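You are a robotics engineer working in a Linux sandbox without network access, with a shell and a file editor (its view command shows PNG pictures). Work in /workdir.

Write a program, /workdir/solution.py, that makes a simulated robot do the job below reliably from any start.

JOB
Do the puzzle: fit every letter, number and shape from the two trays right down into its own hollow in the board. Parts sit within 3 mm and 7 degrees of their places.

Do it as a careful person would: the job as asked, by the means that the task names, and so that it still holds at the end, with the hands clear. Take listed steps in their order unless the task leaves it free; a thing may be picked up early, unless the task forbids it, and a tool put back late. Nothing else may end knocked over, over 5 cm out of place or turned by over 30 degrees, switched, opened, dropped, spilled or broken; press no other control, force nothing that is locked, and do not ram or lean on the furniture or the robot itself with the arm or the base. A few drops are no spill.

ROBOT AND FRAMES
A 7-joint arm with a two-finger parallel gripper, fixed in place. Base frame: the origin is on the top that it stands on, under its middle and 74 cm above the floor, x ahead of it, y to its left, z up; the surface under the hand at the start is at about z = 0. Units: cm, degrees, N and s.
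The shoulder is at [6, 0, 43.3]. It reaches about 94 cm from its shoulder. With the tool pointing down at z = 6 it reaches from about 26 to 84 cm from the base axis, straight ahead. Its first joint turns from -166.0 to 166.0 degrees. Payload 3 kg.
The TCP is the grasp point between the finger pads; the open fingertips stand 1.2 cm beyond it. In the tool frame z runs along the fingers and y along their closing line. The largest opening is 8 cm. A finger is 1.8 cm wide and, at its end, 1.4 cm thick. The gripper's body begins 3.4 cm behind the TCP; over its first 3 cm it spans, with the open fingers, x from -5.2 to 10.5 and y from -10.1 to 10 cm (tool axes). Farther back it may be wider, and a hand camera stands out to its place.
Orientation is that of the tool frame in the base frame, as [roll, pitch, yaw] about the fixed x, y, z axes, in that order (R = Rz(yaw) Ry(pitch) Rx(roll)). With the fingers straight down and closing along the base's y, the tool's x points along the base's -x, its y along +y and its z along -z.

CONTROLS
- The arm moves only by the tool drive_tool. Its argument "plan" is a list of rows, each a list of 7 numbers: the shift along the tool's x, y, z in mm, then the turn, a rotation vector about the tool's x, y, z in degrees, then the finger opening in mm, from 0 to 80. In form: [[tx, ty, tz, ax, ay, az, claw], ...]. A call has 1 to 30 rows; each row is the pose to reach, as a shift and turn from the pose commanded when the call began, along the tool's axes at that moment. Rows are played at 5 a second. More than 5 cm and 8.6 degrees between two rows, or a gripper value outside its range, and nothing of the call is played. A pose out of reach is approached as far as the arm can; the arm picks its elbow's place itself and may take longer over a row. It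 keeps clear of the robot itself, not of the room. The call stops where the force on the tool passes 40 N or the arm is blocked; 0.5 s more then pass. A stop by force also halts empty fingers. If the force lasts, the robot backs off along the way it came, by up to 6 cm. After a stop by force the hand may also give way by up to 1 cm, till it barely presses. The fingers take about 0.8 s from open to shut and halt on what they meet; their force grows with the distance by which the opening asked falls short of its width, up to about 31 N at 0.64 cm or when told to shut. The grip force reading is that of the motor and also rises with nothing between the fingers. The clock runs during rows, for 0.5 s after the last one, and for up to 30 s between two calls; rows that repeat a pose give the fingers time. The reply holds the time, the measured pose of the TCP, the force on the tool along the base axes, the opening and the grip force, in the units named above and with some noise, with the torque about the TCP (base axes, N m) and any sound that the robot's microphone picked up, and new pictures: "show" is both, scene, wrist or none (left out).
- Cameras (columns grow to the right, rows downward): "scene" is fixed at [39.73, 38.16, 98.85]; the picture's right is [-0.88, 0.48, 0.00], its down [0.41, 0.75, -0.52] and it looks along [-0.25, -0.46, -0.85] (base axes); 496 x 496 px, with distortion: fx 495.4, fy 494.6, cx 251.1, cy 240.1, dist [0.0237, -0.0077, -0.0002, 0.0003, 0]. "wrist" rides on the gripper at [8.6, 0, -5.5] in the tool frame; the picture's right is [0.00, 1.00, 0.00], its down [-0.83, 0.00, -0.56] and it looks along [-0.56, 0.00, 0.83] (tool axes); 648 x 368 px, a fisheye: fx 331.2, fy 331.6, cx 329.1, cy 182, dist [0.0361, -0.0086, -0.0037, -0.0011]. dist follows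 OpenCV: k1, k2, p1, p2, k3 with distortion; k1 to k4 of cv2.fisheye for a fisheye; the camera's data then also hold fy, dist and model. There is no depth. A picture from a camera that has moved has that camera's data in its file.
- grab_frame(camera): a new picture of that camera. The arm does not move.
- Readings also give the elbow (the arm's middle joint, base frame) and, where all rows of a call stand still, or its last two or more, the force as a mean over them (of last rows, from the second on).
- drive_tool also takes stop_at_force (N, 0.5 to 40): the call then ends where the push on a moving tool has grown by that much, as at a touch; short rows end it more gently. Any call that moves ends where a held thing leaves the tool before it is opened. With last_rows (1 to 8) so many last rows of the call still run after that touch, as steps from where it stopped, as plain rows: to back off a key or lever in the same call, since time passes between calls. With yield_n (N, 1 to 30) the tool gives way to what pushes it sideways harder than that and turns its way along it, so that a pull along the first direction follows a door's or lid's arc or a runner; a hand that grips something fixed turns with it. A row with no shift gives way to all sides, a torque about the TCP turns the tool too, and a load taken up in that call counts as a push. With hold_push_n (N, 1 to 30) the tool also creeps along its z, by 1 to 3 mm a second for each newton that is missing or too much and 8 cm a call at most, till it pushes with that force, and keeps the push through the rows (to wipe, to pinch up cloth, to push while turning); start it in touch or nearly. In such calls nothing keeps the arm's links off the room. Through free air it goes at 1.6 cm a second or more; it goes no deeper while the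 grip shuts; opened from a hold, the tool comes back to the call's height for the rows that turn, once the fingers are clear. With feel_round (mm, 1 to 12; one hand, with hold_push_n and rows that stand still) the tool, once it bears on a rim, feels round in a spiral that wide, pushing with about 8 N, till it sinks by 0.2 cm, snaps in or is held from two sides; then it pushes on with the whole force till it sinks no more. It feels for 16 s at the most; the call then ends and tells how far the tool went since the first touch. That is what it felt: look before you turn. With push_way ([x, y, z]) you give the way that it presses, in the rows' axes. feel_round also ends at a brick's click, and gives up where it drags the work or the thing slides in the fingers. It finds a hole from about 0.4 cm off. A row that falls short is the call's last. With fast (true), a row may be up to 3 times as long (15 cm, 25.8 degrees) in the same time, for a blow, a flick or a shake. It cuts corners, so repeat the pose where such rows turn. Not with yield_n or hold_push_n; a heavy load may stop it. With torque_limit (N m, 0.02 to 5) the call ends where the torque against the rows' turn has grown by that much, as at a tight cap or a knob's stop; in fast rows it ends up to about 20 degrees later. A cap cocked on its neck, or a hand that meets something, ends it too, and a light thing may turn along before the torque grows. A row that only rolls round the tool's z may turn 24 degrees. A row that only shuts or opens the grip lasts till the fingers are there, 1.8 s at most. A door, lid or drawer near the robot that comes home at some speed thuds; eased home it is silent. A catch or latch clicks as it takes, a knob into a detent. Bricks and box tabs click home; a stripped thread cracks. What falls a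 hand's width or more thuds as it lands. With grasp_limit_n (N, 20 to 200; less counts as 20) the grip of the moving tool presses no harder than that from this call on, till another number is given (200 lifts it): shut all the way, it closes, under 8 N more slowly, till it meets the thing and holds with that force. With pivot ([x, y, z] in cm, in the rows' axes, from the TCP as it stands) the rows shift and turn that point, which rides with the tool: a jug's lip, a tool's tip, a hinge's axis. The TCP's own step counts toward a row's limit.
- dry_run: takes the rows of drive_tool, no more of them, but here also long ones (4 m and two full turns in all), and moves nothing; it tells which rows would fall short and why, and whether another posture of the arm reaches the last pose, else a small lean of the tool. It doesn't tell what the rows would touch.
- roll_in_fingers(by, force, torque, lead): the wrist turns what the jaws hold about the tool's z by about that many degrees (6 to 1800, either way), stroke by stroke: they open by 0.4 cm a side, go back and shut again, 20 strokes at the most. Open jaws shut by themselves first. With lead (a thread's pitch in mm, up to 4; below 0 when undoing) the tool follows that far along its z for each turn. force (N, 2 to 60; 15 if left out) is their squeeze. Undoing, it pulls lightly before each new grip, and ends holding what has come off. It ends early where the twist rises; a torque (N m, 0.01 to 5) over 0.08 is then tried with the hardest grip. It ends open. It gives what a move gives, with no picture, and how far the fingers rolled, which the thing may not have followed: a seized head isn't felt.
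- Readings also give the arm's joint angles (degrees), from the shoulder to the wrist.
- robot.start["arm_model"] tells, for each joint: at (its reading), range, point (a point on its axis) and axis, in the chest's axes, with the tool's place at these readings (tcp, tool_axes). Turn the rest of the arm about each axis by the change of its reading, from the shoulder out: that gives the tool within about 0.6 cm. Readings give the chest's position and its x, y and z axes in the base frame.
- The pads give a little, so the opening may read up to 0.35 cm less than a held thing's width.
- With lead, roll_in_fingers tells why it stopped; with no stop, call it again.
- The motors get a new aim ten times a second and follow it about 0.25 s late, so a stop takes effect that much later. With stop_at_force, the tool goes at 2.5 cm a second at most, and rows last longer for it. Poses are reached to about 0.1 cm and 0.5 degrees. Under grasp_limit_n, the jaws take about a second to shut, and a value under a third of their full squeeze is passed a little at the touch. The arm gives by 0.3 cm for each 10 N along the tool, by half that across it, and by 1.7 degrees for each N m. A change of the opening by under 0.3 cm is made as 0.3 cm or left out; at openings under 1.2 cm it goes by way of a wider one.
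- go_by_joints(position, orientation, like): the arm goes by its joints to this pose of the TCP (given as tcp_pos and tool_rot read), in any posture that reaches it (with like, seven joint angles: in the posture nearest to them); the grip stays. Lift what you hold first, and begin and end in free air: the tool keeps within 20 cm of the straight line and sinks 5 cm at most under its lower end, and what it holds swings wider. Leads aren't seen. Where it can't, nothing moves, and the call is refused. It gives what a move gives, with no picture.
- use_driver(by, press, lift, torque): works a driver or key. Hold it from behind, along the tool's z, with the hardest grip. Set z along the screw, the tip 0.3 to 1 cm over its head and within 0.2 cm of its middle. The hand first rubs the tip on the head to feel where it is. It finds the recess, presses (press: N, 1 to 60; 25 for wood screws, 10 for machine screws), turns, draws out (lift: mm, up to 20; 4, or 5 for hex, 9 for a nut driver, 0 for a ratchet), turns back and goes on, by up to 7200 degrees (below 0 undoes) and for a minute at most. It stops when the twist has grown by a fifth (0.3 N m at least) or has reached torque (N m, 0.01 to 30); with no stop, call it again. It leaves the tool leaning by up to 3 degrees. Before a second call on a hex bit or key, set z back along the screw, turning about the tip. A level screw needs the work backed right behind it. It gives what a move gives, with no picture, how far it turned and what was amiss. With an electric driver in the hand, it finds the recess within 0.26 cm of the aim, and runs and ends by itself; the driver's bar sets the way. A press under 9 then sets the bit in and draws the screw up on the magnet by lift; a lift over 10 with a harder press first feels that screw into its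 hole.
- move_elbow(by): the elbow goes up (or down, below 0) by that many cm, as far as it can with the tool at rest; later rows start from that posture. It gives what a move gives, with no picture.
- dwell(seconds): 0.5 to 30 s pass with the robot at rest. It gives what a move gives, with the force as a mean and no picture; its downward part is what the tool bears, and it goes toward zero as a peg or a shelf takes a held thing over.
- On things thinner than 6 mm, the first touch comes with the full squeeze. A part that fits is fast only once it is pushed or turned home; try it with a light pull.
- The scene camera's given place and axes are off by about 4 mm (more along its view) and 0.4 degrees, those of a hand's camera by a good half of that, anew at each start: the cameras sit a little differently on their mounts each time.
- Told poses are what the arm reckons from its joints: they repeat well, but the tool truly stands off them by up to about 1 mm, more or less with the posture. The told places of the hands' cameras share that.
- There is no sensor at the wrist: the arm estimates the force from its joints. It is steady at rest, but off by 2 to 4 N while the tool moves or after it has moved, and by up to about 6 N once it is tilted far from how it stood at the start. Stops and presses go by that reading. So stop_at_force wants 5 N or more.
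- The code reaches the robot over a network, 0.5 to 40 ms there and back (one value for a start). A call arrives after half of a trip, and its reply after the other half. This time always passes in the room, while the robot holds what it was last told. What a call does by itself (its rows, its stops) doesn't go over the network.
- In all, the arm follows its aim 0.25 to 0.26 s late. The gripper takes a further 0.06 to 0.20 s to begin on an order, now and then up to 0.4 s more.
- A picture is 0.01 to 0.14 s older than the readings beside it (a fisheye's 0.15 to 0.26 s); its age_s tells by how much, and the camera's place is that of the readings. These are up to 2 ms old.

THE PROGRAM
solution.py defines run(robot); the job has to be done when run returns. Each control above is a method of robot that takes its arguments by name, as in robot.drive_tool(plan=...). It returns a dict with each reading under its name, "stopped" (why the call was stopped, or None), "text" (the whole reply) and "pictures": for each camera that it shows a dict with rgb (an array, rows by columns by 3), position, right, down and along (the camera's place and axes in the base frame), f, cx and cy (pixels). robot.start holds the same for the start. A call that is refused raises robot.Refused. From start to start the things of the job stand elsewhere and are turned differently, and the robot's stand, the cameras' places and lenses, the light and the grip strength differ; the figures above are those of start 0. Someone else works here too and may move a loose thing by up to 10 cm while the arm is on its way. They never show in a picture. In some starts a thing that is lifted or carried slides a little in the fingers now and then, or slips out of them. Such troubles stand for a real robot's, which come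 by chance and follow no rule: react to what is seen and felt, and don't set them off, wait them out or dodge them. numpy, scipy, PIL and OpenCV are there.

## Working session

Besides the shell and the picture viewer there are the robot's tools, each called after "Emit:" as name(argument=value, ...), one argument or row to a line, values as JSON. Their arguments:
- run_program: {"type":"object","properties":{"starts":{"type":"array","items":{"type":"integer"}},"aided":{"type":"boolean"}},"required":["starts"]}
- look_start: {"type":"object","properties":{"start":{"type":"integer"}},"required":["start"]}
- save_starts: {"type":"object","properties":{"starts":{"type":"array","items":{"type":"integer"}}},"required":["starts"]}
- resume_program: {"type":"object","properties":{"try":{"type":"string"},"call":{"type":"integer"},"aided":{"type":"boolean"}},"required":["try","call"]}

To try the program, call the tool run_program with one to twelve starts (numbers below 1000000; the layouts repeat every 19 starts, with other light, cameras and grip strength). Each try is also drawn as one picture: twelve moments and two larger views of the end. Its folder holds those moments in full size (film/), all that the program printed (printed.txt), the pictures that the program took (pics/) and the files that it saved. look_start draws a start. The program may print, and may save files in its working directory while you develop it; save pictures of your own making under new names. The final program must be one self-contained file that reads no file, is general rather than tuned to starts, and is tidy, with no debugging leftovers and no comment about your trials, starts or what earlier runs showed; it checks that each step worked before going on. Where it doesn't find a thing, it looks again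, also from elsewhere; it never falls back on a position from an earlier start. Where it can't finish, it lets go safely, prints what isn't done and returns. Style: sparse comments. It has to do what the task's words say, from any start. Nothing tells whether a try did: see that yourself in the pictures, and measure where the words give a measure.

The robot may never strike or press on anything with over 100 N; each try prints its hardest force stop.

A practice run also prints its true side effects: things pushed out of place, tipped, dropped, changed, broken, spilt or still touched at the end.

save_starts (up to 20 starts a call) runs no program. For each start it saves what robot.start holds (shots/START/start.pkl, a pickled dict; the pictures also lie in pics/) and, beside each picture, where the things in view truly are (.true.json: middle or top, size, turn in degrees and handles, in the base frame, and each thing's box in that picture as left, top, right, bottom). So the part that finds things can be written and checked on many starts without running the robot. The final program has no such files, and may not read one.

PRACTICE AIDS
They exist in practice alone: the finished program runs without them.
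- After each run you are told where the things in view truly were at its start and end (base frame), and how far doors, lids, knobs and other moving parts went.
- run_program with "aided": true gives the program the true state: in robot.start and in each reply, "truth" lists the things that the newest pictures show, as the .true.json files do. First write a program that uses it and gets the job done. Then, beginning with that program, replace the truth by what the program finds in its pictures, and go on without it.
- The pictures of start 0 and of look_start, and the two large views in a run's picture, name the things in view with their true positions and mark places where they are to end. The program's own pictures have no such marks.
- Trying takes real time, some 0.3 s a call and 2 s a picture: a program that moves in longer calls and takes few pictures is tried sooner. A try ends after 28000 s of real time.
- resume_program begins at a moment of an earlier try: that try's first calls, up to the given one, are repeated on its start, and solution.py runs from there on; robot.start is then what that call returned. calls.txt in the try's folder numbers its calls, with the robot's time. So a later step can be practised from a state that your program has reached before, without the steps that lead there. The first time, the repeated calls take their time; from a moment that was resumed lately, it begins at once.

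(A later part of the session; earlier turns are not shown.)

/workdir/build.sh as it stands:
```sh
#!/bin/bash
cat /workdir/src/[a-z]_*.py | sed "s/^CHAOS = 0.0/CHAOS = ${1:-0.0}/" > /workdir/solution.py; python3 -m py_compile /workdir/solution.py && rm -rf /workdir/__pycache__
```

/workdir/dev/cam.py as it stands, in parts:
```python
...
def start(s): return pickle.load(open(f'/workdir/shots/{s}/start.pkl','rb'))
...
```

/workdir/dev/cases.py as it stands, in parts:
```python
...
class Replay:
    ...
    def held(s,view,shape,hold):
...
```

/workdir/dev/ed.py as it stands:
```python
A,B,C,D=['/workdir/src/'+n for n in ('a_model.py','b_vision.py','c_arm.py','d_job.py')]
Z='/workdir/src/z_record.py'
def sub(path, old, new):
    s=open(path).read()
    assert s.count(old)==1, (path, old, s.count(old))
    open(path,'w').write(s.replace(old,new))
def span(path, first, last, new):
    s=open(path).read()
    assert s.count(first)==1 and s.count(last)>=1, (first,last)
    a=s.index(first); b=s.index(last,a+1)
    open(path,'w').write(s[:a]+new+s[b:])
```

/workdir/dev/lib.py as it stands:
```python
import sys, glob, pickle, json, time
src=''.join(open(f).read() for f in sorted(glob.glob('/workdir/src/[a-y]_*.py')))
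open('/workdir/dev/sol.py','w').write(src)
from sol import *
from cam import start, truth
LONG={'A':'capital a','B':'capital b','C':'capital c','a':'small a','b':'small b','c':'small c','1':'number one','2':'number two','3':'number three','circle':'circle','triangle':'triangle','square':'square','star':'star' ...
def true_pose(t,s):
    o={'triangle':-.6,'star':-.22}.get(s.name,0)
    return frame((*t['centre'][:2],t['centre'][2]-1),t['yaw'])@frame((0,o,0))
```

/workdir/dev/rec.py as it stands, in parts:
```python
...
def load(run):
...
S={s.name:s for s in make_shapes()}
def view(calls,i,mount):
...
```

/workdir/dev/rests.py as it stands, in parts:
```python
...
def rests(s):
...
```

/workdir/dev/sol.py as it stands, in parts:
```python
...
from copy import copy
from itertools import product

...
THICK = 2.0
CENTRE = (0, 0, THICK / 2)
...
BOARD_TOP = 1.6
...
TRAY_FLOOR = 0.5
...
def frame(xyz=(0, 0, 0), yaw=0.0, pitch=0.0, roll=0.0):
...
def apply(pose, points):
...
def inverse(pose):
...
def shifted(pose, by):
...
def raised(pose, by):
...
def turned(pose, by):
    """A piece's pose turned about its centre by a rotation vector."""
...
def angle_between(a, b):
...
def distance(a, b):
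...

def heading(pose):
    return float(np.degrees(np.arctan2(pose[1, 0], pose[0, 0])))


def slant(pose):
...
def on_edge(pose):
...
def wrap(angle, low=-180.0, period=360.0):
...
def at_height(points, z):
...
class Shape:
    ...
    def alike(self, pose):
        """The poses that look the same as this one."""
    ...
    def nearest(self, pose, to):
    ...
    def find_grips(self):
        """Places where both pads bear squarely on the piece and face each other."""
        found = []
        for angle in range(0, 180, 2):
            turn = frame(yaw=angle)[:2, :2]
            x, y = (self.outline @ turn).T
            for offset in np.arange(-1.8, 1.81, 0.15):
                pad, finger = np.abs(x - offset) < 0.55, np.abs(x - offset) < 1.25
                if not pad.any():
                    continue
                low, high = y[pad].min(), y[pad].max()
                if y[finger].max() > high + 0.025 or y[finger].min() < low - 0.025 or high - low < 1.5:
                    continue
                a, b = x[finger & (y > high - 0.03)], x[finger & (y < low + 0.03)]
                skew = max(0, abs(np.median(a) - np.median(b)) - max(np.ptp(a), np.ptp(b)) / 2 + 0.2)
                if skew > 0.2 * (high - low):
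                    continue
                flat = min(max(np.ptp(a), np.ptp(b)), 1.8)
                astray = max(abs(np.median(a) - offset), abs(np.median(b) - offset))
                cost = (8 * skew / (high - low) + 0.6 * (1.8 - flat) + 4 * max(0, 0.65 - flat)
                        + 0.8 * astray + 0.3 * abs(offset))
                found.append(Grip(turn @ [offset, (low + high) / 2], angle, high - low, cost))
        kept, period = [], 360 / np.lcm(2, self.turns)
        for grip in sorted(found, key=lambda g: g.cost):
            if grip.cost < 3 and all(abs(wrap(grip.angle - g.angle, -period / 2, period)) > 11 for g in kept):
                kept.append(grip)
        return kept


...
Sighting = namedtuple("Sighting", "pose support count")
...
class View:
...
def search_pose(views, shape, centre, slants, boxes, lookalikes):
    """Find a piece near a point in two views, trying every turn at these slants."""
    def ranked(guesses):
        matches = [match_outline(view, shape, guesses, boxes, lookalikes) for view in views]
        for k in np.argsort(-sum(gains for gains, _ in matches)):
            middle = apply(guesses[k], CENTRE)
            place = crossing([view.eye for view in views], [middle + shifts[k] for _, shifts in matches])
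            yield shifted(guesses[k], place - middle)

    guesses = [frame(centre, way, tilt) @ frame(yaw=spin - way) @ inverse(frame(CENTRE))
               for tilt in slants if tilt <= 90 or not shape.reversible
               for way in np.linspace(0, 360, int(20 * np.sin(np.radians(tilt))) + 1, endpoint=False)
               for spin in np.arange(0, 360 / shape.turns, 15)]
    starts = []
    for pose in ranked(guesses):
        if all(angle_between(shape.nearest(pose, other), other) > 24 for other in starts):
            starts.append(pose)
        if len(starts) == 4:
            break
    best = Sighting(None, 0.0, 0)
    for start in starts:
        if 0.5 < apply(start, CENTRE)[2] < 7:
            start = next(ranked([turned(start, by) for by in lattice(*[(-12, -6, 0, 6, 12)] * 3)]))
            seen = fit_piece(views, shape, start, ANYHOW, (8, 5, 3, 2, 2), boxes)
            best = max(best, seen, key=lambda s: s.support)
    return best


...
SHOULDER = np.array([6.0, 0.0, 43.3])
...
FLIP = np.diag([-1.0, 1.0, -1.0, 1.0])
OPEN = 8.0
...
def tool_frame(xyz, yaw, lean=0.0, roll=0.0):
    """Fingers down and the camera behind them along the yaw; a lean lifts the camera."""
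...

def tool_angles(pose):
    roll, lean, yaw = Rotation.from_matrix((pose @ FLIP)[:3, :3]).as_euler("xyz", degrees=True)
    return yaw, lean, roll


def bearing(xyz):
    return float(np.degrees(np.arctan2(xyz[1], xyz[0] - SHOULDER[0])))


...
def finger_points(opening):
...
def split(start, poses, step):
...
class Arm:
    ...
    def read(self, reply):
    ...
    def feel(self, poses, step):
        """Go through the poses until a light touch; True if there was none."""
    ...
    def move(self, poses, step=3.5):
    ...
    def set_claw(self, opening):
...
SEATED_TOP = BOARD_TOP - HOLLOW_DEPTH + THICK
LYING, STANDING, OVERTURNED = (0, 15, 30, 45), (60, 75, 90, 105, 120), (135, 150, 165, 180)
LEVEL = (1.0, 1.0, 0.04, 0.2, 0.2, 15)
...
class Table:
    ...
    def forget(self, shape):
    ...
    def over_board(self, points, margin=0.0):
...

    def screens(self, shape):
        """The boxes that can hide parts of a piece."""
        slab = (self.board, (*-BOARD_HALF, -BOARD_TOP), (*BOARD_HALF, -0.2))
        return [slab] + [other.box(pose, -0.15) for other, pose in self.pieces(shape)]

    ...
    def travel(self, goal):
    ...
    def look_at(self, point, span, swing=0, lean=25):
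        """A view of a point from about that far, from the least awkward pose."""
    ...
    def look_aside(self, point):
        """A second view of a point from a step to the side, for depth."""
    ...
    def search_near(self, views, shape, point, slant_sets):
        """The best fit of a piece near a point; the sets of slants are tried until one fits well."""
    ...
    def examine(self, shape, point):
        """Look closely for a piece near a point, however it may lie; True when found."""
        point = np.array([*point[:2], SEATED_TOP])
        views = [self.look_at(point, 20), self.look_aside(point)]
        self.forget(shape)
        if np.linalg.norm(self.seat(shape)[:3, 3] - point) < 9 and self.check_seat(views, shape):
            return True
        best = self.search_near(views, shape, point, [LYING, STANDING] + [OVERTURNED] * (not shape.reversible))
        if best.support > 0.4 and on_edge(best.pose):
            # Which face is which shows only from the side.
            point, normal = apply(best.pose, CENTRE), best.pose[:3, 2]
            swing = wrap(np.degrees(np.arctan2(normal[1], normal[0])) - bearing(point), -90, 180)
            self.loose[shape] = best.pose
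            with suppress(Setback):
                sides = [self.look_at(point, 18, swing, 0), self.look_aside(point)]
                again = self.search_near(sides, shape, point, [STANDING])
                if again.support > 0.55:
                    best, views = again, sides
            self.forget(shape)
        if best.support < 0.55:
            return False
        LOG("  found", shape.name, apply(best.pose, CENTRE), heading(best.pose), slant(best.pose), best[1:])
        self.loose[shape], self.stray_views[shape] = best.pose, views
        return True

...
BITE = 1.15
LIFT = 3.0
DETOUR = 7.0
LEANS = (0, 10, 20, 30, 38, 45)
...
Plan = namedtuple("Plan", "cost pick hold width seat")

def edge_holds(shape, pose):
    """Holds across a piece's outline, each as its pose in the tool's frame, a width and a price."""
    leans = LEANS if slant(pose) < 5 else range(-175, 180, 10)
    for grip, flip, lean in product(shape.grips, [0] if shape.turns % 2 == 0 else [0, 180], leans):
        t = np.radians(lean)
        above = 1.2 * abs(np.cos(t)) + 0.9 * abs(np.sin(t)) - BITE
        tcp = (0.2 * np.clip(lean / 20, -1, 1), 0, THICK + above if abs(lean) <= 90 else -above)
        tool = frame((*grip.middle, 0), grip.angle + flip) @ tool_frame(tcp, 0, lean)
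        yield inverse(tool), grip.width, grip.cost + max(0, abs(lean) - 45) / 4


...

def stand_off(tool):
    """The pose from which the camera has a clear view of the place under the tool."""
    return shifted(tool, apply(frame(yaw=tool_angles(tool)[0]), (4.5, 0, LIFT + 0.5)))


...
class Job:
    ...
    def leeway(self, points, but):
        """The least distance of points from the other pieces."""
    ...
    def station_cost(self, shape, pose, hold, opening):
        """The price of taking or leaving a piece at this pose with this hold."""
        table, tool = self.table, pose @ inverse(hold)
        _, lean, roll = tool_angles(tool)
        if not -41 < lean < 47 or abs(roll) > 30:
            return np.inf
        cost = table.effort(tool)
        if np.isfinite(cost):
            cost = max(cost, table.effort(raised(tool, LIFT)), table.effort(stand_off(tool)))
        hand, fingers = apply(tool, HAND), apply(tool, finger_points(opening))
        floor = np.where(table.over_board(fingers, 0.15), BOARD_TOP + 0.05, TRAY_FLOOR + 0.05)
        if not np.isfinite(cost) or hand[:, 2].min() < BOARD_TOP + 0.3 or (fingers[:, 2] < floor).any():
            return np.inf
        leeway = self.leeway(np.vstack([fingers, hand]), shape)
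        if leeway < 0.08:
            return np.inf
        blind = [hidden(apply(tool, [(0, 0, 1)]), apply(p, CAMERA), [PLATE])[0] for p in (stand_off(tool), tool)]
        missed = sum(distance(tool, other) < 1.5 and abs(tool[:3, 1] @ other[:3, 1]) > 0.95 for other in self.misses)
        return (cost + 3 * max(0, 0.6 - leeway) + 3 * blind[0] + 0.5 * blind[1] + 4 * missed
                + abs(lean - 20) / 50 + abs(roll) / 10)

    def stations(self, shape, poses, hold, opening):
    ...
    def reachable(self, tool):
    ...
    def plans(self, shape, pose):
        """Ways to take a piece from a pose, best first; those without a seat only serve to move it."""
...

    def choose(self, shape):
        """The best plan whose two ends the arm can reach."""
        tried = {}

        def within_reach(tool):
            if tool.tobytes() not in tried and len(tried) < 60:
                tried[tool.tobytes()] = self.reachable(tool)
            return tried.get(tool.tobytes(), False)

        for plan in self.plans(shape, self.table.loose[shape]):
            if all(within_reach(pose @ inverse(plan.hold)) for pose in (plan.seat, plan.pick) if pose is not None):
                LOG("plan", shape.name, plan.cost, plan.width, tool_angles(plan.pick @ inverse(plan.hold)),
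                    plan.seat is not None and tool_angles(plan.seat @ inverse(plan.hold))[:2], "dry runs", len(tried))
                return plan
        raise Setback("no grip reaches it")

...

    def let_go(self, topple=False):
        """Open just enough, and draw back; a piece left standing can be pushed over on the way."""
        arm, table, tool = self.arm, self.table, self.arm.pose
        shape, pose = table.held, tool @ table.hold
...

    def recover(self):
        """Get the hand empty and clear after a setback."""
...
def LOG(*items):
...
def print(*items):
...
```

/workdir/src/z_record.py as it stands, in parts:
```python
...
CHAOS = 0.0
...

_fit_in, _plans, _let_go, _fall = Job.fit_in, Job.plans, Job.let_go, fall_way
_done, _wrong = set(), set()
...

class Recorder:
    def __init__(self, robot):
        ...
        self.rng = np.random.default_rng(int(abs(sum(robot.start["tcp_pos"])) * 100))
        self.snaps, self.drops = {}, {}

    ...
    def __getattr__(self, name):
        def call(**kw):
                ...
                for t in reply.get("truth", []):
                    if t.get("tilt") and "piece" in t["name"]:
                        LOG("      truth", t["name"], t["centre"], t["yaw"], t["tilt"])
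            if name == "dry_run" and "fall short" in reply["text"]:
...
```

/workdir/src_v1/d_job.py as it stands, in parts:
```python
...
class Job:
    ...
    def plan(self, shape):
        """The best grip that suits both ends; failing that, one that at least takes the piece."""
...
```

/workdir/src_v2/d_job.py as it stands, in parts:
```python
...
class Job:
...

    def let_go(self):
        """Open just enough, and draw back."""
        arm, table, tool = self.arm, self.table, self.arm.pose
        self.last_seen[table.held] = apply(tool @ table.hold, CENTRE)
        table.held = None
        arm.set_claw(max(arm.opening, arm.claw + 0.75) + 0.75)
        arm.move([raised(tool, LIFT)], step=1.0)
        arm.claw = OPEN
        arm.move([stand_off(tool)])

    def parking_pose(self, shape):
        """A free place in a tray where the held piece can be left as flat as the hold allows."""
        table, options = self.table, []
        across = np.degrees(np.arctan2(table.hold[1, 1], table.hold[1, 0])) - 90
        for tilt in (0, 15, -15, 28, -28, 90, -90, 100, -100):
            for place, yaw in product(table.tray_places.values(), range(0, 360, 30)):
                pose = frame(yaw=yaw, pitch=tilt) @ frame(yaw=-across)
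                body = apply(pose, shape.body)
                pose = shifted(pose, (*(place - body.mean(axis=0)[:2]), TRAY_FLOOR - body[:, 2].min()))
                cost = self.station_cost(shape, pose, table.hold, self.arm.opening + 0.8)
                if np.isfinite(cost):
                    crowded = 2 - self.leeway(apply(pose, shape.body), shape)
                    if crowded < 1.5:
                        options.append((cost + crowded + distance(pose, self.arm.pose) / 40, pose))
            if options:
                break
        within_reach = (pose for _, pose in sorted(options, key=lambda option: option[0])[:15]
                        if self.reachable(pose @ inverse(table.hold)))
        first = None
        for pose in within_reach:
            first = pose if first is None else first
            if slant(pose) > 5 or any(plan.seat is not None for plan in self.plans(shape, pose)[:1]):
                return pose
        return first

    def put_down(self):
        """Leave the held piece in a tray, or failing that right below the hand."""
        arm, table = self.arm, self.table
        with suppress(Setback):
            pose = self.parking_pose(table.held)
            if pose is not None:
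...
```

View /workdir/dev/t.png

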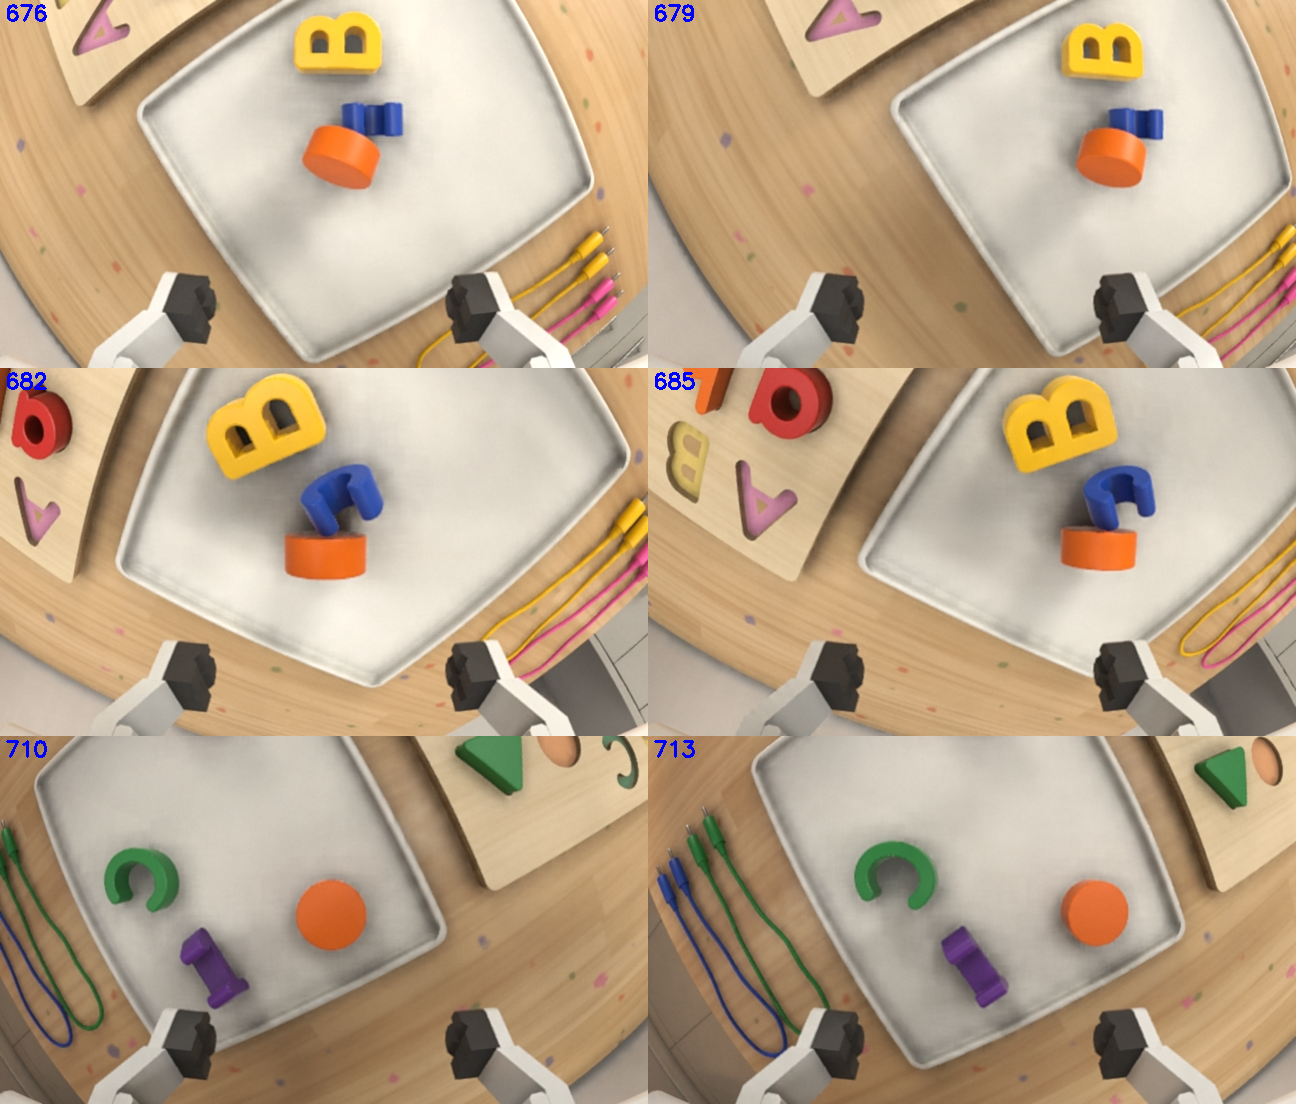

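```bash
cd /workdir/dev; python3 - <<'EOF'
from ed import *
span(B,'    guesses = [frame(centre, way, tilt)','    best = Sighting(None, 0.0, 0)\n    for start','''    turns = [frame(yaw=way, pitch=tilt) @ frame(yaw=spin - way) @ inverse(frame(CENTRE))
             for tilt in slants if tilt <= 90 or not shape.reversible
             for way in np.linspace(0, 360, int(20 * np.sin(np.radians(tilt))) + 1, endpoint=False)
             for spin in np.arange(0, 360 / shape.turns, 15)]
    centre = apply(next(ranked([shifted(turn, centre) for turn in turns[::len(turns) // 100 + 1]])), CENTRE)
    centre[2] = np.clip(centre[2], 1, 6)
    starts = []
    for pose in ranked([shifted(turn, centre) for turn in turns]):
        if all(angle_between(shape.nearest(pose, other), other) > 24 for other in starts):
            starts.append(pose)
        if len(starts) == 4:
            break
''')
sub(D,'LYING, STANDING, OVERTURNED = (0, 15, 30, 45), (60, 75, 90, 105, 120), (135, 150, 165, 180)','LYING, LEANING, STANDING, OVERTURNED = (0, 10), (22, 35, 48), (60, 75, 90, 105, 120), (135, 150, 165, 180)')
sub(D,'''        best = self.search_near(views, shape, point, [LYING, STANDING] + [OVERTURNED] * (not shape.reversible))
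''','''        best = self.search_near(views, shape, point, [LYING, LEANING, STANDING] + [OVERTURNED] * (not shape.reversible))
''')
sub(D,'''                sides = [self.look_at(point, 18, swing, 0), self.look_aside(point)]
                again = self.search_near(sides, shape, point, [STANDING])
                if again.support > 0.55:
                    best, views = again, sides
''','''                more = views + [self.look_at(point, 18, swing, 0)]
                again = self.search_near(more, shape, point, [STANDING])
                if again.support > 0.55:
                    best, views = again, more
''')
span(D,'def edge_holds(','def stand_off(','''def level_line(pose):
    return np.cross(pose[:3, 2], [0, 0, 1]) / np.hypot(*pose[:2, 2])


def flat_holds(shape, pose):
    """Holds across a piece's outline, each as its pose in the tool's frame, a width and a price."""
    leans = LEANS if slant(pose) < 5 else range(-175, 180, 10)
    for grip, flip, lean in product(shape.grips, [0] if shape.turns % 2 == 0 else [0, 180], leans):
        t = np.radians(lean)
        above = 1.2 * abs(np.cos(t)) + 0.9 * abs(np.sin(t)) - BITE
        tcp = (0.2 * np.clip(lean / 20, -1, 1), 0, THICK + above if abs(lean) <= 90 else -above)
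        tool = frame((*grip.middle, 0), grip.angle + flip) @ tool_frame(tcp, 0, lean)
        # An overturned piece is easiest to stand up on a long edge.
        yield inverse(tool), grip.width, grip.cost + (6 - grip.width) * (slant(pose) > 125)


def level_holds(shape, pose, floor):
    """Holds on the outermost points of a steep piece, with the pads side by side."""
    level, rim = level_line(pose), apply(pose, at_height(shape.outline, THICK / 2))
    across = rim @ level
    ends = np.array(min(product(rim[across > across.max() - 0.04], rim[across < across.min() + 0.04]),
                        key=lambda pair: abs(pair[0][2] - pair[1][2]) - 0.1 * pair[0][2]))
    contacts = ends[:, None] + np.linspace(-1, 1, 11)[:, None] * pose[:3, 2]
    for turn, lean in product((-90, 90), (-12, 0, 15, 30, 45)):
        tool = tool_frame(ends.mean(axis=0), azimuth(level) + turn, lean)
        tool = raised(tool, max(0, floor + 0.1 - apply(tool, finger_points(OPEN))[:, 2].min()))
        on_pad = np.abs(apply(inverse(tool), contacts)[..., ::2]) < (0.85, 1.05)
        share = on_pad.all(axis=-1).mean(axis=1).min()
        if share > 0.3:
            yield inverse(tool) @ pose, np.ptp(across), 2 * (1 - share)


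def face_holds(shape, pose):
    """Holds by both faces, at the top of a piece that stands on its edge."""
    level = level_line(pose)
    upright = turned(pose, level * (slant(pose) - 90))
    spine = apply(upright, at_height(shape.spine.data, THICK / 2))
    aside = (spine - spine.mean(axis=0)) @ level
    tcp = spine[(spine[:, 2] - 0.5 * np.abs(aside)).argmax()] + (0, 0, shape.pen - 0.8)
    for turn, lean in product((0, 180), (0, 12, 25)):
        yield inverse(tool_frame(tcp, azimuth(level) + turn, lean)) @ upright, THICK, 0.0


def least_slant(hold):
    """How flat the hand can lay a piece down with this hold."""
    return min(slant(tool_frame((0, 0, 0), 0, lean) @ hold) for lean in range(-30, 46, 5))


''')
sub(A,'''def heading(pose):
    return float(np.degrees(np.arctan2(pose[1, 0], pose[0, 0])))
''','''def azimuth(way):
    return float(np.degrees(np.arctan2(way[1], way[0])))


def heading(pose):
    return azimuth(pose[:3, 0])
''')
sub(C,"return float(np.degrees(np.arctan2(xyz[1], xyz[0] - SHOULDER[0])))","return azimuth(xyz - SHOULDER)")
sub(D,'''            point, normal = apply(best.pose, CENTRE), best.pose[:3, 2]
            swing = wrap(np.degrees(np.arctan2(normal[1], normal[0])) - bearing(point), -90, 180)
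''','''            point = apply(best.pose, CENTRE)
            swing = wrap(azimuth(best.pose[:3, 2]) - bearing(point), -90, 180)
''')
sub(D,'''    def screens(self, shape):''','''    def floor(self, points):
        return np.where(self.over_board(points, 0.15), BOARD_TOP, TRAY_FLOOR)

    def screens(self, shape):''')
sub(D,'''        floor = np.where(table.over_board(fingers, 0.15), BOARD_TOP + 0.05, TRAY_FLOOR + 0.05)
        if not np.isfinite(cost) or hand[:, 2].min() < BOARD_TOP + 0.3 or (fingers[:, 2] < floor).any():
''','''        if not np.isfinite(cost) or hand[:, 2].min() < BOARD_TOP + 0.3 or min(fingers[:, 2] - table.floor(fingers)) < 0.05:
''')
span(D,'''        found = []
        for hold, width, price in [*edge''','    def choose(','''        holds = [(hold, shape.alike(pose)) for hold in flat_holds(shape, pose)]
        if 30 < slant(pose) < 150:
            floor = self.table.floor(apply(pose, shape.body)).max()
            holds += [(hold, [pose]) for hold in level_holds(shape, pose, floor)]
        if on_edge(pose):
            holds += [(hold, [pose]) for hold in face_holds(shape, pose)]
        found = []
        for (hold, width, price), likes in holds:
            picks = []
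            for like in likes:
                # The pads square up a piece that is rolled against them a little.
                yaw, lean, roll = tool_angles(like @ inverse(hold))
                if lean > -15:
                    picks.append(turned(like, frame(yaw=yaw)[:3, 0] * -np.clip(roll, -10, 10)))
            picks = self.stations(shape, picks, hold, width + 1.0)[:3]
            if picks:
                seats = self.stations(shape, shape.alike(self.table.seat(shape)), hold, width + 0.7)[:3]
                rest = least_slant(hold)
                detour = DETOUR + rest / 15 + 5 * (rest > 50) + 10 * (rest > 115)
                found += [Plan(price + cost + more, pick, hold, width, seat)
                          for (cost, pick), (more, seat) in product(picks, [*seats, (detour, None)])]
        return sorted(found, key=lambda plan: plan.cost)

''')
span(D,'    def let_go(self','    def recover(self):','''    def let_go(self):
        """Open just enough, and draw back."""
        arm, table, tool = self.arm, self.table, self.arm.pose
        self.last_seen[table.held] = apply(tool @ table.hold, CENTRE)
        table.held = None
        arm.set_claw(max(arm.opening, arm.claw + 0.75) + 0.75)
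        arm.move([raised(tool, LIFT)], step=1.0)
        arm.claw = OPEN
        arm.move([stand_off(tool)])

    def free_places(self, shape, lean):
        """Poses in the trays for the held piece with the tool at this lean, best first."""
        table, options = self.table, []
        places = at_height(np.array(list(table.tray_places.values())).reshape(-1, 2), 0)
        sides = apply(inverse(table.board), places)[:, 0] > 0
        for (place, side), yaw in product(zip(places, sides), range(0, 360, 30)):
            tool = tool_frame((0, 0, 0), yaw, lean)
            body = apply(tool @ table.hold, shape.body)
            lowest = min(body[:, 2].min(), apply(tool, finger_points(OPEN))[:, 2].min() - 0.1)
            pose = shifted(tool @ table.hold, (*(place - body.mean(axis=0))[:2], TRAY_FLOOR - lowest))
            cost = self.station_cost(shape, pose, table.hold, self.arm.opening + 0.8)
            crowded = 2 - self.leeway(apply(pose, shape.body), shape) if np.isfinite(cost) else 2
            if crowded < 1.5:
                outlying = np.linalg.norm(place - places[sides == side].mean(axis=0)) * (slant(pose) > 10)
                options.append((cost + crowded + (outlying / 7) ** 2 + distance(pose, self.arm.pose) / 40, pose))
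        return [pose for _, pose in sorted(options, key=lambda option: option[0])]

    def parking_poses(self, shape):
        """Where the held piece can be left, as flat as the hold allows and preferably with a way on."""
        hold, now = self.table.hold, tool_angles(self.arm.pose)[1]
        leans = sorted(range(-39, 46, 3), key=lambda lean: slant(tool_frame((0, 0, 0), 0, lean) @ hold))
        by_faces = abs(hold[1, 2]) > 0.7
        for lean in [now] if by_faces else leans:
            dead_ends = []
            for pose in self.free_places(shape, lean)[:8]:
                if self.reachable(pose @ inverse(hold)):
                    if slant(pose) > 5 or any(plan.seat is not None for plan in self.plans(shape, pose)[:1]):
                        yield pose
                    else:
                        dead_ends.append(pose)
            yield from dead_ends

    def put_down(self):
        """Leave the held piece in a tray, or failing that right below the hand."""
        arm, table = self.arm, self.table
        for pose in islice(self.parking_poses(table.held), 3):
            LOG("  park", pose[:3, 3], heading(pose), slant(pose), tool_angles(pose @ inverse(table.hold)))
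            tool = pose @ inverse(table.hold)
            with suppress(Setback):
                table.travel(stand_off(tool))
                arm.move([raised(tool, LIFT)] * 2, step=1.5)
                break
            if not arm.holding:
                break
        with suppress(Setback):
            if arm.holding:
                lowest = apply(arm.pose @ table.hold, table.held.body)[:, 2].min()
                arm.feel([raised(arm.pose, -lowest - 0.3)], 0.3)
        self.let_go()

''')
sub(A,'import product','import islice, product')
span(Z,'_fit_in, _plans','class Recorder','''_plans = Job.plans
_done = set()


def _chaos_plans(self, shape, pose):
    found = _plans(self, shape, pose)
    if shape.name not in _done:
        steep = [p for p in found if tool_angles(p.pick @ inverse(p.hold))[1] > 37]
        self.arm.robot.rng.shuffle(steep)
        return [p._replace(seat=None) for p in steep] + found
    return found


def _chaos_put(self):
    arm, table, shape, rng = self.arm, self.table, self.table.held, self.arm.robot.rng
    if shape.name in _done:
        if CHAOS < -1.5 and not shape.reversible and shape.name + "!" not in _done:
            _done.add(shape.name + "!")
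            LOG("CHAOS wrong way", shape.name)
            table.hold = turned(table.hold, 180 * table.hold[:3, 0])
        return _put(self)
    _done.add(shape.name)
    for lean in range(-40, -10, 3):
        for pose in self.free_places(shape, lean)[:10]:
            tool = raised(pose, rng.uniform(0.2, 1.0)) @ inverse(table.hold)
            if self.reachable(tool):
                table.travel(stand_off(tool))
                arm.move([raised(tool, LIFT), tool])
                LOG("CHAOS stand", shape.name, slant(pose), tool[2, 3])
                return self.let_go()
    _put(self)


if CHAOS < 0:
    _put = Job.put_down
    Job.plans, Job.put_down = _chaos_plans, _chaos_put


''')
sub(Z,'''                    if t.get("tilt") and "piece" in t["name"]:
''','''                    if t.get("tilt", 0) > 3 and "piece" in t["name"] and self.told.get(t["name"]) != t["centre"]:
                        self.told[t["name"]] = t["centre"]
''')
sub(Z,"self.snaps, self.drops = {}, {}","self.snaps, self.drops, self.told = {}, {}, {}")
EOF
cat > searchbench.py <<'EOF'
from rec import *
import sol
sol.LOG=lambda *a:None
for run in sys.argv[2:]:
    st,calls=load(run)
    log=open(glob.glob(f'/workdir/runs/{run}*')[0]+'/log.txt').read().split('\n')
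    seen=set()
    for n,l in enumerate(log):
        w=l.split()
        if len(w)>2 and w[1]=='search' and w[2]=='0' and w[0] not in seen:
            seen.add(w[0]); i=int(w[0])
            f=next((m.split() for m in log[n:n+40] if len(m.split())>2 and m.split()[1]=='found'),None)
            if not f: continue
            s=S[f[2]]
            if len(seen)%int(sys.argv[1]): continue
            ids=[k for k in range(1,i+1) if calls[k-1][0]=='grab_frame'][-2:]
            T=table(st,calls,ids[-1]); T.forget(s); vs=[view(calls,k,T.mount) for k in ids]
            tr=next((t for t in calls[i-1][2].get('truth',[]) if t['name']==LONG[s.name]+' piece'),None)
            if not tr: continue
            t0=time.time()
            b=T.search_near(vs,s,np.array([tr['centre'][0]+1,tr['centre'][1]-1,3.0]),[LYING,LEANING,STANDING]+[OVERTURNED]*(not s.reversible))
            c=apply(b.pose,s.body); 
            tl=tr['tilt']; e=min(abs(slant(b.pose)-tl),abs(180-slant(b.pose)-tl) if s.reversible else 999)
            print(run,i,s.name,'tilt',tl,'got',round(slant(b.pose)),'sup',round(b.support,2),'dz',round(apply(b.pose,CENTRE)[2]-tr['centre'][2],1),f'{time.time()-t0:.0f}s','BAD' if e>7 or b.support<0.8 else '')
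EOF
(python3 searchbench.py 1 009_start21 > /tmp/a.txt &  python3 searchbench.py 1 008_start3 008_start6 > /tmp/b.txt; wait); cat /tmp/a.txt /tmp/b.txt
```

```text
009_start21 41 1 tilt 90 got 89 sup 0.89 dz -0.3 8s 
009_start21 70 1 tilt 90 got 90 sup 0.98 dz -0.0 5s 
009_start21 99 1 tilt 90 got 88 sup 0.92 dz 0.1 6s 
009_start21 128 1 tilt 90 got 89 sup 0.96 dz -0.0 13s 
009_start21 171 2 tilt 0 got 0 sup 0.98 dz -0.1 2s 
009_start21 215 3 tilt 90 got 88 sup 0.84 dz -0.3 24s 
009_start21 245 3 tilt 0 got 0 sup 0.89 dz -0.0 2s 
009_start21 287 star tilt 180 got 0 sup 1.0 dz -0.1 1s 
009_start21 333 square tilt 180 got 3 sup 1.0 dz -0.1 1s 
009_start21 375 a tilt 90 got 90 sup 0.82 dz -0.2 16s 
009_start21 404 a tilt 180 got 3 sup 0.93 dz -0.1 2s 
009_start21 446 c tilt 90 got 90 sup 0.94 dz -0.1 12s 
009_start21 475 c tilt 90 got 90 sup 0.96 dz -0.4 12s 
009_start21 504 c tilt 90 got 90 sup 0.99 dz 0.0 12s 
009_start21 533 c tilt 90 got 89 sup 0.93 dz -0.2 12s 
009_start21 585 b tilt 0 got 0 sup 0.95 dz -0.1 2s 
009_start21 637 triangle tilt 0 got 6 sup 0.98 dz -0.2 1s 
009_start21 679 circle tilt 116 got 64 sup 1.0 dz -0.3 2s 
009_start21 713 circle tilt 180 got 1 sup 0.92 dz -0.1 0s 
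009_start21 761 A tilt 90 got 90 sup 0.97 dz 0.1 11s 
009_start21 791 A tilt 0 got 1 sup 0.99 dz -0.0 2s 
009_start21 833 B tilt 0 got 0 sup 0.98 dz -0.2 2s 
009_start21 1239 C tilt 90 got 90 sup 0.91 dz -0.1 12s 
009_start21 1268 C tilt 90 got 90 sup 0.93 dz -0.3 6s 
009_start21 1297 C tilt 90 got 90 sup 0.92 dz -0.1 12s 
009_start21 1326 C tilt 90 got 90 sup 0.92 dz -0.1 12s 
009_start21 1361 C tilt 90 got 90 sup 0.93 dz -0.2 12s 
009_start21 1373 1 tilt 90 got 90 sup 0.95 dz -0.0 13s 
009_start21 1402 1 tilt 90 got 90 sup 0.97 dz -0.0 13s 
009_start21 1431 1 tilt 90 got 90 sup 0.94 dz -0.0 13s 
009_start21 1460 1 tilt 90 got 90 sup 0.97 dz -0.0 13s 
009_start21 1489 1 tilt 90 got 90 sup 0.97 dz -0.1 13s 
009_start21 1535 C tilt 90 got 90 sup 0.9 dz -0.2 12s 
009_start21 1554 C tilt 90 got 90 sup 0.85 dz -0.2 16s 
009_start21 1581 C tilt 0 got 1 sup 0.97 dz 0.0 2s 
009_start21 1617 1 tilt 90 got 90 sup 0.98 dz 0.0 13s 
008_start3 43 1 tilt 90 got 90 sup 0.83 dz -0.1 23s 
008_start3 95 3 tilt 90 got 90 sup 0.79 dz -0.2 25s BAD
008_start3 115 3 tilt 90 got 90 sup 0.84 dz -0.2 25s 
008_start3 135 3 tilt 0 got 0 sup 0.86 dz 0.1 25s 
008_start3 209 square tilt 0 got 1 sup 1.0 dz -0.2 1s 
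008_start3 275 c tilt 90 got 90 sup 0.95 dz -0.2 12s 
008_start3 295 c tilt 90 got 90 sup 0.98 dz -0.0 12s 
008_start3 315 c tilt 0 got 1 sup 1.0 dz -0.0 1s 
008_start3 366 b tilt 30 got 29 sup 0.96 dz -0.1 2s 
008_start3 441 circle tilt 0 got 0 sup 0.97 dz -0.0 0s 
008_start3 484 A tilt 0 got 1 sup 0.99 dz 0.0 2s 
008_start3 526 B tilt 157 got 157 sup 0.98 dz -0.1 14s 
008_start3 537 B tilt 157 got 158 sup 0.99 dz -0.1 22s 
008_start3 548 B tilt 157 got 158 sup 0.99 dz -0.2 22s 
008_start3 567 B tilt 90 got 91 sup 0.97 dz -0.1 14s 
008_start3 601 C tilt 0 got 0 sup 0.97 dz 0.0 2s 
008_start3 621 C tilt 26 got 26 sup 0.95 dz -0.1 2s 
008_start3 647 C tilt 0 got 1 sup 0.93 dz -0.0 2s 
008_start3 682 B tilt 90 got 94 sup 0.85 dz 0.2 25s 
008_start3 694 1 tilt 90 got 88 sup 0.91 dz 0.0 6s 
008_start3 717 1 tilt 90 got 90 sup 0.96 dz -0.1 6s 
008_start3 739 1 tilt 0 got 1 sup 1.0 dz 0.1 2s 
008_start3 782 B tilt 90 got 81 sup 0.85 dz 0.5 25s BAD
008_start3 798 B tilt 90 got 92 sup 0.94 dz 0.6 14s 
008_start3 809 B tilt 90 got 77 sup 0.79 dz 0.5 25s BAD
008_start3 820 B tilt 90 got 105 sup 0.8 dz 0.9 25s BAD
008_start3 838 B tilt 90 got 77 sup 0.78 dz 0.6 24s BAD
008_start3 854 B tilt 90 got 82 sup 0.9 dz 0.9 14s BAD
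008_start3 866 B tilt 90 got 77 sup 0.75 dz 0.7 25s BAD
008_start3 878 B tilt 90 got 78 sup 0.8 dz 0.5 26s BAD
008_start3 889 B tilt 90 got 96 sup 0.77 dz 0.6 27s BAD
008_start3 918 B tilt 0 got 2 sup 0.92 dz -0.1 2s 
008_start6 70 2 tilt 90 got 90 sup 0.97 dz 0.0 14s 
008_start6 90 3 tilt 0 got 1 sup 0.98 dz -0.1 2s 
008_start6 110 3 tilt 0 got 1 sup 0.89 dz -0.1 2s 
008_start6 153 star tilt 0 got 1 sup 0.96 dz -0.0 1s 
008_start6 204 square tilt 0 got 5 sup 0.97 dz -0.2 1s 
008_start6 279 c tilt 19 got 20 sup 0.91 dz 0.0 2s 
008_start6 305 c tilt 0 got 1 sup 0.99 dz -0.0 2s 
008_start6 348 b tilt 10 got 10 sup 0.82 dz -0.1 24s 
008_start6 391 triangle tilt 0 got 2 sup 0.99 dz 0.0 1s 
008_start6 437 circle tilt 27 got 26 sup 0.88 dz 0.0 0s 
008_start6 497 A tilt 0 got 1 sup 0.93 dz -0.0 2s 
008_start6 553 B tilt 0 got 1 sup 0.91 dz -0.0 2s 
008_start6 596 C tilt 0 got 1 sup 0.82 dz -0.0 16s 
008_start6 663 2 tilt 0 got 1 sup 0.99 dz 0.0 2s 
```

```bash
cd /workdir/dev; cat > edgetest.py <<'EOF'
from rests import *
import sol
sol.LOG=lambda *a:None
class R:
    Refused=Exception
    def __init__(s,st): s.start=st
    def dry_run(s,plan): return {'text':'ok'}
rng=np.random.default_rng(int(sys.argv[1]))
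for n in map(int,sys.argv[2:]):
    th={}
    for f in glob.glob(f'/workdir/shots/{n}/pics/*.true.json')+glob.glob(f'/workdir/shots/{[k for k in range(100,119) if k%19==n][0]}/pics/*.true.json'):
        for t in json.load(open(f))['things']: th.setdefault(t['name'],t)
    j=Job(R(start(n))); T=j.table; b=th['puzzle board']; T.board=frame((*b['centre'][:2],1.6),b['yaw']); T.room=inverse(T.board)
    for s in T.shapes:
        if LONG[s.name]+' piece' in th: T.loose[s]=true_pose(th[LONG[s.name]+' piece'],s); T.tray_places[s]=T.loose[s][:2,3]
    for s in list(T.loose):
        keep=T.loose[s]; out=[]
        for a in rests(s)[:4]+([None] if not s.reversible else []):
            p=frame(yaw=rng.uniform(0,360),pitch=90)@frame(yaw=-a) if a is not None else frame(yaw=rng.uniform(0,360),pitch=180)
            body=apply(p,s.body); p=shifted(p,(*(keep[:2,3]-body.mean(0)[:2]),0.5-body[:,2].min()))
            T.loose[s]=p
            try:
                pl=j.choose(s); T.loose.pop(s); T.held,T.hold=s,pl.hold; j.arm.opening=pl.width; j.arm.pose=stand_off(pl.pick@inverse(pl.hold))
                pk=next(j.parking_poses(s),None); T.held=None
                out.append(f"{a}:{'F' if pl.width==2 else 'E'}{pl.cost:.0f} L{tool_angles(pl.pick@inverse(pl.hold))[1]:.0f}"+(' seat' if pl.seat is not None else '')+f"->{slant(pk) if pk is not None else -1:.0f}")
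            except Setback: out.append(f'{a}:NONE')
        T.loose[s]=keep
        print(n,s.name,' | '.join(out))
EOF
time (python3 edgetest.py 0 2 > /tmp/a.txt & python3 edgetest.py 1 5 > /tmp/b.txt; wait); cat /tmp/a.txt /tmp/b.txt
```

```text
2 A 22.0:E11 L45->18 | 158.0:E11 L-12->33 | 270.0:E11 L30->33
2 B 8.0:E9 L44->12 | 90.0:E10 L-15->30 | 180.0:E10 L45->18 | 270.0:E10 L-15->30 | None:E21 L45->102
2 C 0.0:E10 L-12->33 | 180.0:E9 L45->18
2 a 0.0:E10 L-15->30 | 92.0:E9 L35->22 | 180.0:E9 L45->15 | 268.0:E9 L35->22
2 b 48.0:E10 L45->18 | 180.0:E11 L43->12 | 270.0:E9 L35->22 | None:E22 L45->102
2 c 0.0:E9 L45->18 | 180.0:E9 L45->18
2 1 14.0:E11 L15->48 | 180.0:E9 L35->22 | 270.0:E9 L45->9 | None:E21 L45->105
2 2 1.0:E10 L-15->30 | 178.0:E9 L45->18 | 270.0:E11 L30->33 | None:E21 L45->102
2 3 3.0:E9 L45->18 | 178.0:E9 L45->18 | None:E22 L45->102
2 circle 3.0:E9 L45->18 | 9.0:E9 L45->18
2 triangle 30.0:E11 L0->45
2 square 0.0:E9 L45->12
2 star 54.0:E9 L45->18
5 A 22.0:E12 L0->45 | 158.0:E10 L30->33 | 270.0:F18 L25->90
5 B 8.0:E10 L30->30 | 90.0:E9 L45->15 | 180.0:E10 L30->30 | 270.0:E10 L-15->30 | None:E21 L45->102
5 C 0.0:E10 L30->30 | 180.0:E10 L30->30
5 a 0.0:E10 L-15->30 | 92.0:E10 L-15->30 | 180.0:E9 L45->15 | 268.0:E10 L-15->30
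5 b 48.0:E10 L-12->33 | 180.0:E11 L0->45 | 270.0:E11 L-15->30 | None:E22 L45->102
5 c 0.0:E9 L45->18 | 180.0:E9 L45->18
5 1 14.0:E10 L45->18 | 180.0:E10 L45->18 | 270.0:E10 L-15->30 | None:E24 L45->105
5 2 1.0:E10 L-15->30 | 178.0:E10 L-15->30 | 270.0:E10 L-12->33 | None:E21 L45->102
5 3 3.0:E9 L45->18 | 178.0:E10 L30->30 | None:E23 L45->105
5 circle 3.0:E9 L45->18 | 9.0:E10 L45->18
5 triangle 30.0:E11 L0->45
5 square 0.0:E9 L45->12
5 star 54.0:E11 L-12->33/workdir/dev/sol.py:1222: UserWarning: Gimbal lock detected. Setting third angle to zero since it is not possible to uniquely determine all angles.
  options = [(self.station_cost(shape, pose, hold, opening), pose) for pose in poses]
/workdir/dev/sol.py:1222: UserWarning: Gimbal lock detected. Setting third angle to zero since it is not possible to uniquely determine all angles.
  options = [(self.station_cost(shape, pose, hold, opening), pose) for pose in poses]

real	0m25.219s
user	0m46.977s
sys	0m0.167s
```

```bash
cd /workdir/dev; python3 - <<'EOF'
from ed import *
span(C,'def tool_angles(','def bearing(','''def tool_angles(pose):
    r = pose @ FLIP
    return heading(r), azimuth((np.hypot(*r[:2, 0]), -r[2, 0])), azimuth((r[2, 2], r[2, 1]))


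''')
EOF
python3 -c "
from lib import *
print(tool_angles(tool_frame((1,2,3),130,-20,12)))"; cd ..; ./build.sh -2
```

```text
(130.0, -19.999999999999996, 12.000000000000002)
```

Emit:
run_program(
  starts=[24],
  aided=true,
)

```text
start 24: the program ran to its end; ended at 1588 s after 1029 calls; force stops 0; side effects: none; picture: runs/010_start24/film.png
truly, at the start (base frame, cm): puzzle board middle [25.2, 8.2, 0.8], turned -92.0 degrees; capital a piece middle [20.9, -18.9, 1.5], turned -69.0 degrees; capital b piece middle [31.0, 34.1, 1.5], turned -128.0 degrees; capital c piece middle [28.9, -29.8, 1.5], turned -41.0 degrees; small a piece middle [39.2, 34.4, 1.5], turned -107.0 degrees; small b piece middle [38.0, -19.8, 1.5], turned -60.0 degrees; small c piece middle [21.9, 46.5, 1.5], turned -148.0 degrees; number one piece middle [37.5, -30.3, 1.5], turned -78.0 degrees; number two piece middle [39.8, 47.8, 1.5], turned -117.0 degrees; number three piece middle [29.5, -19.5, 1.5], turned -49.0 degrees; circle piece middle [22.2, 36.0, 1.5], turned -90.0 degrees; triangle piece middle [31.6, 48.0, 1.5], turned -69.0 degrees; square piece middle [20.3, -29.3, 1.5], turned -124.0 degrees; star piece middle [35.8, 41.0, 1.5], turned -78.0 degrees; left puzzle tray middle [31.0, 41.0, 0.8], turned -90.0 degrees
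truly, at the end (base frame, cm): 
2: it needs another grip
star: it needs another grip
c: the grip missed
b: the fingers met something on the way down
triangle: a pose was out of reach
B: it does not lie where it was seen
B: a pose was out of reach
All pieces are in their hollows.
cpu 359
```

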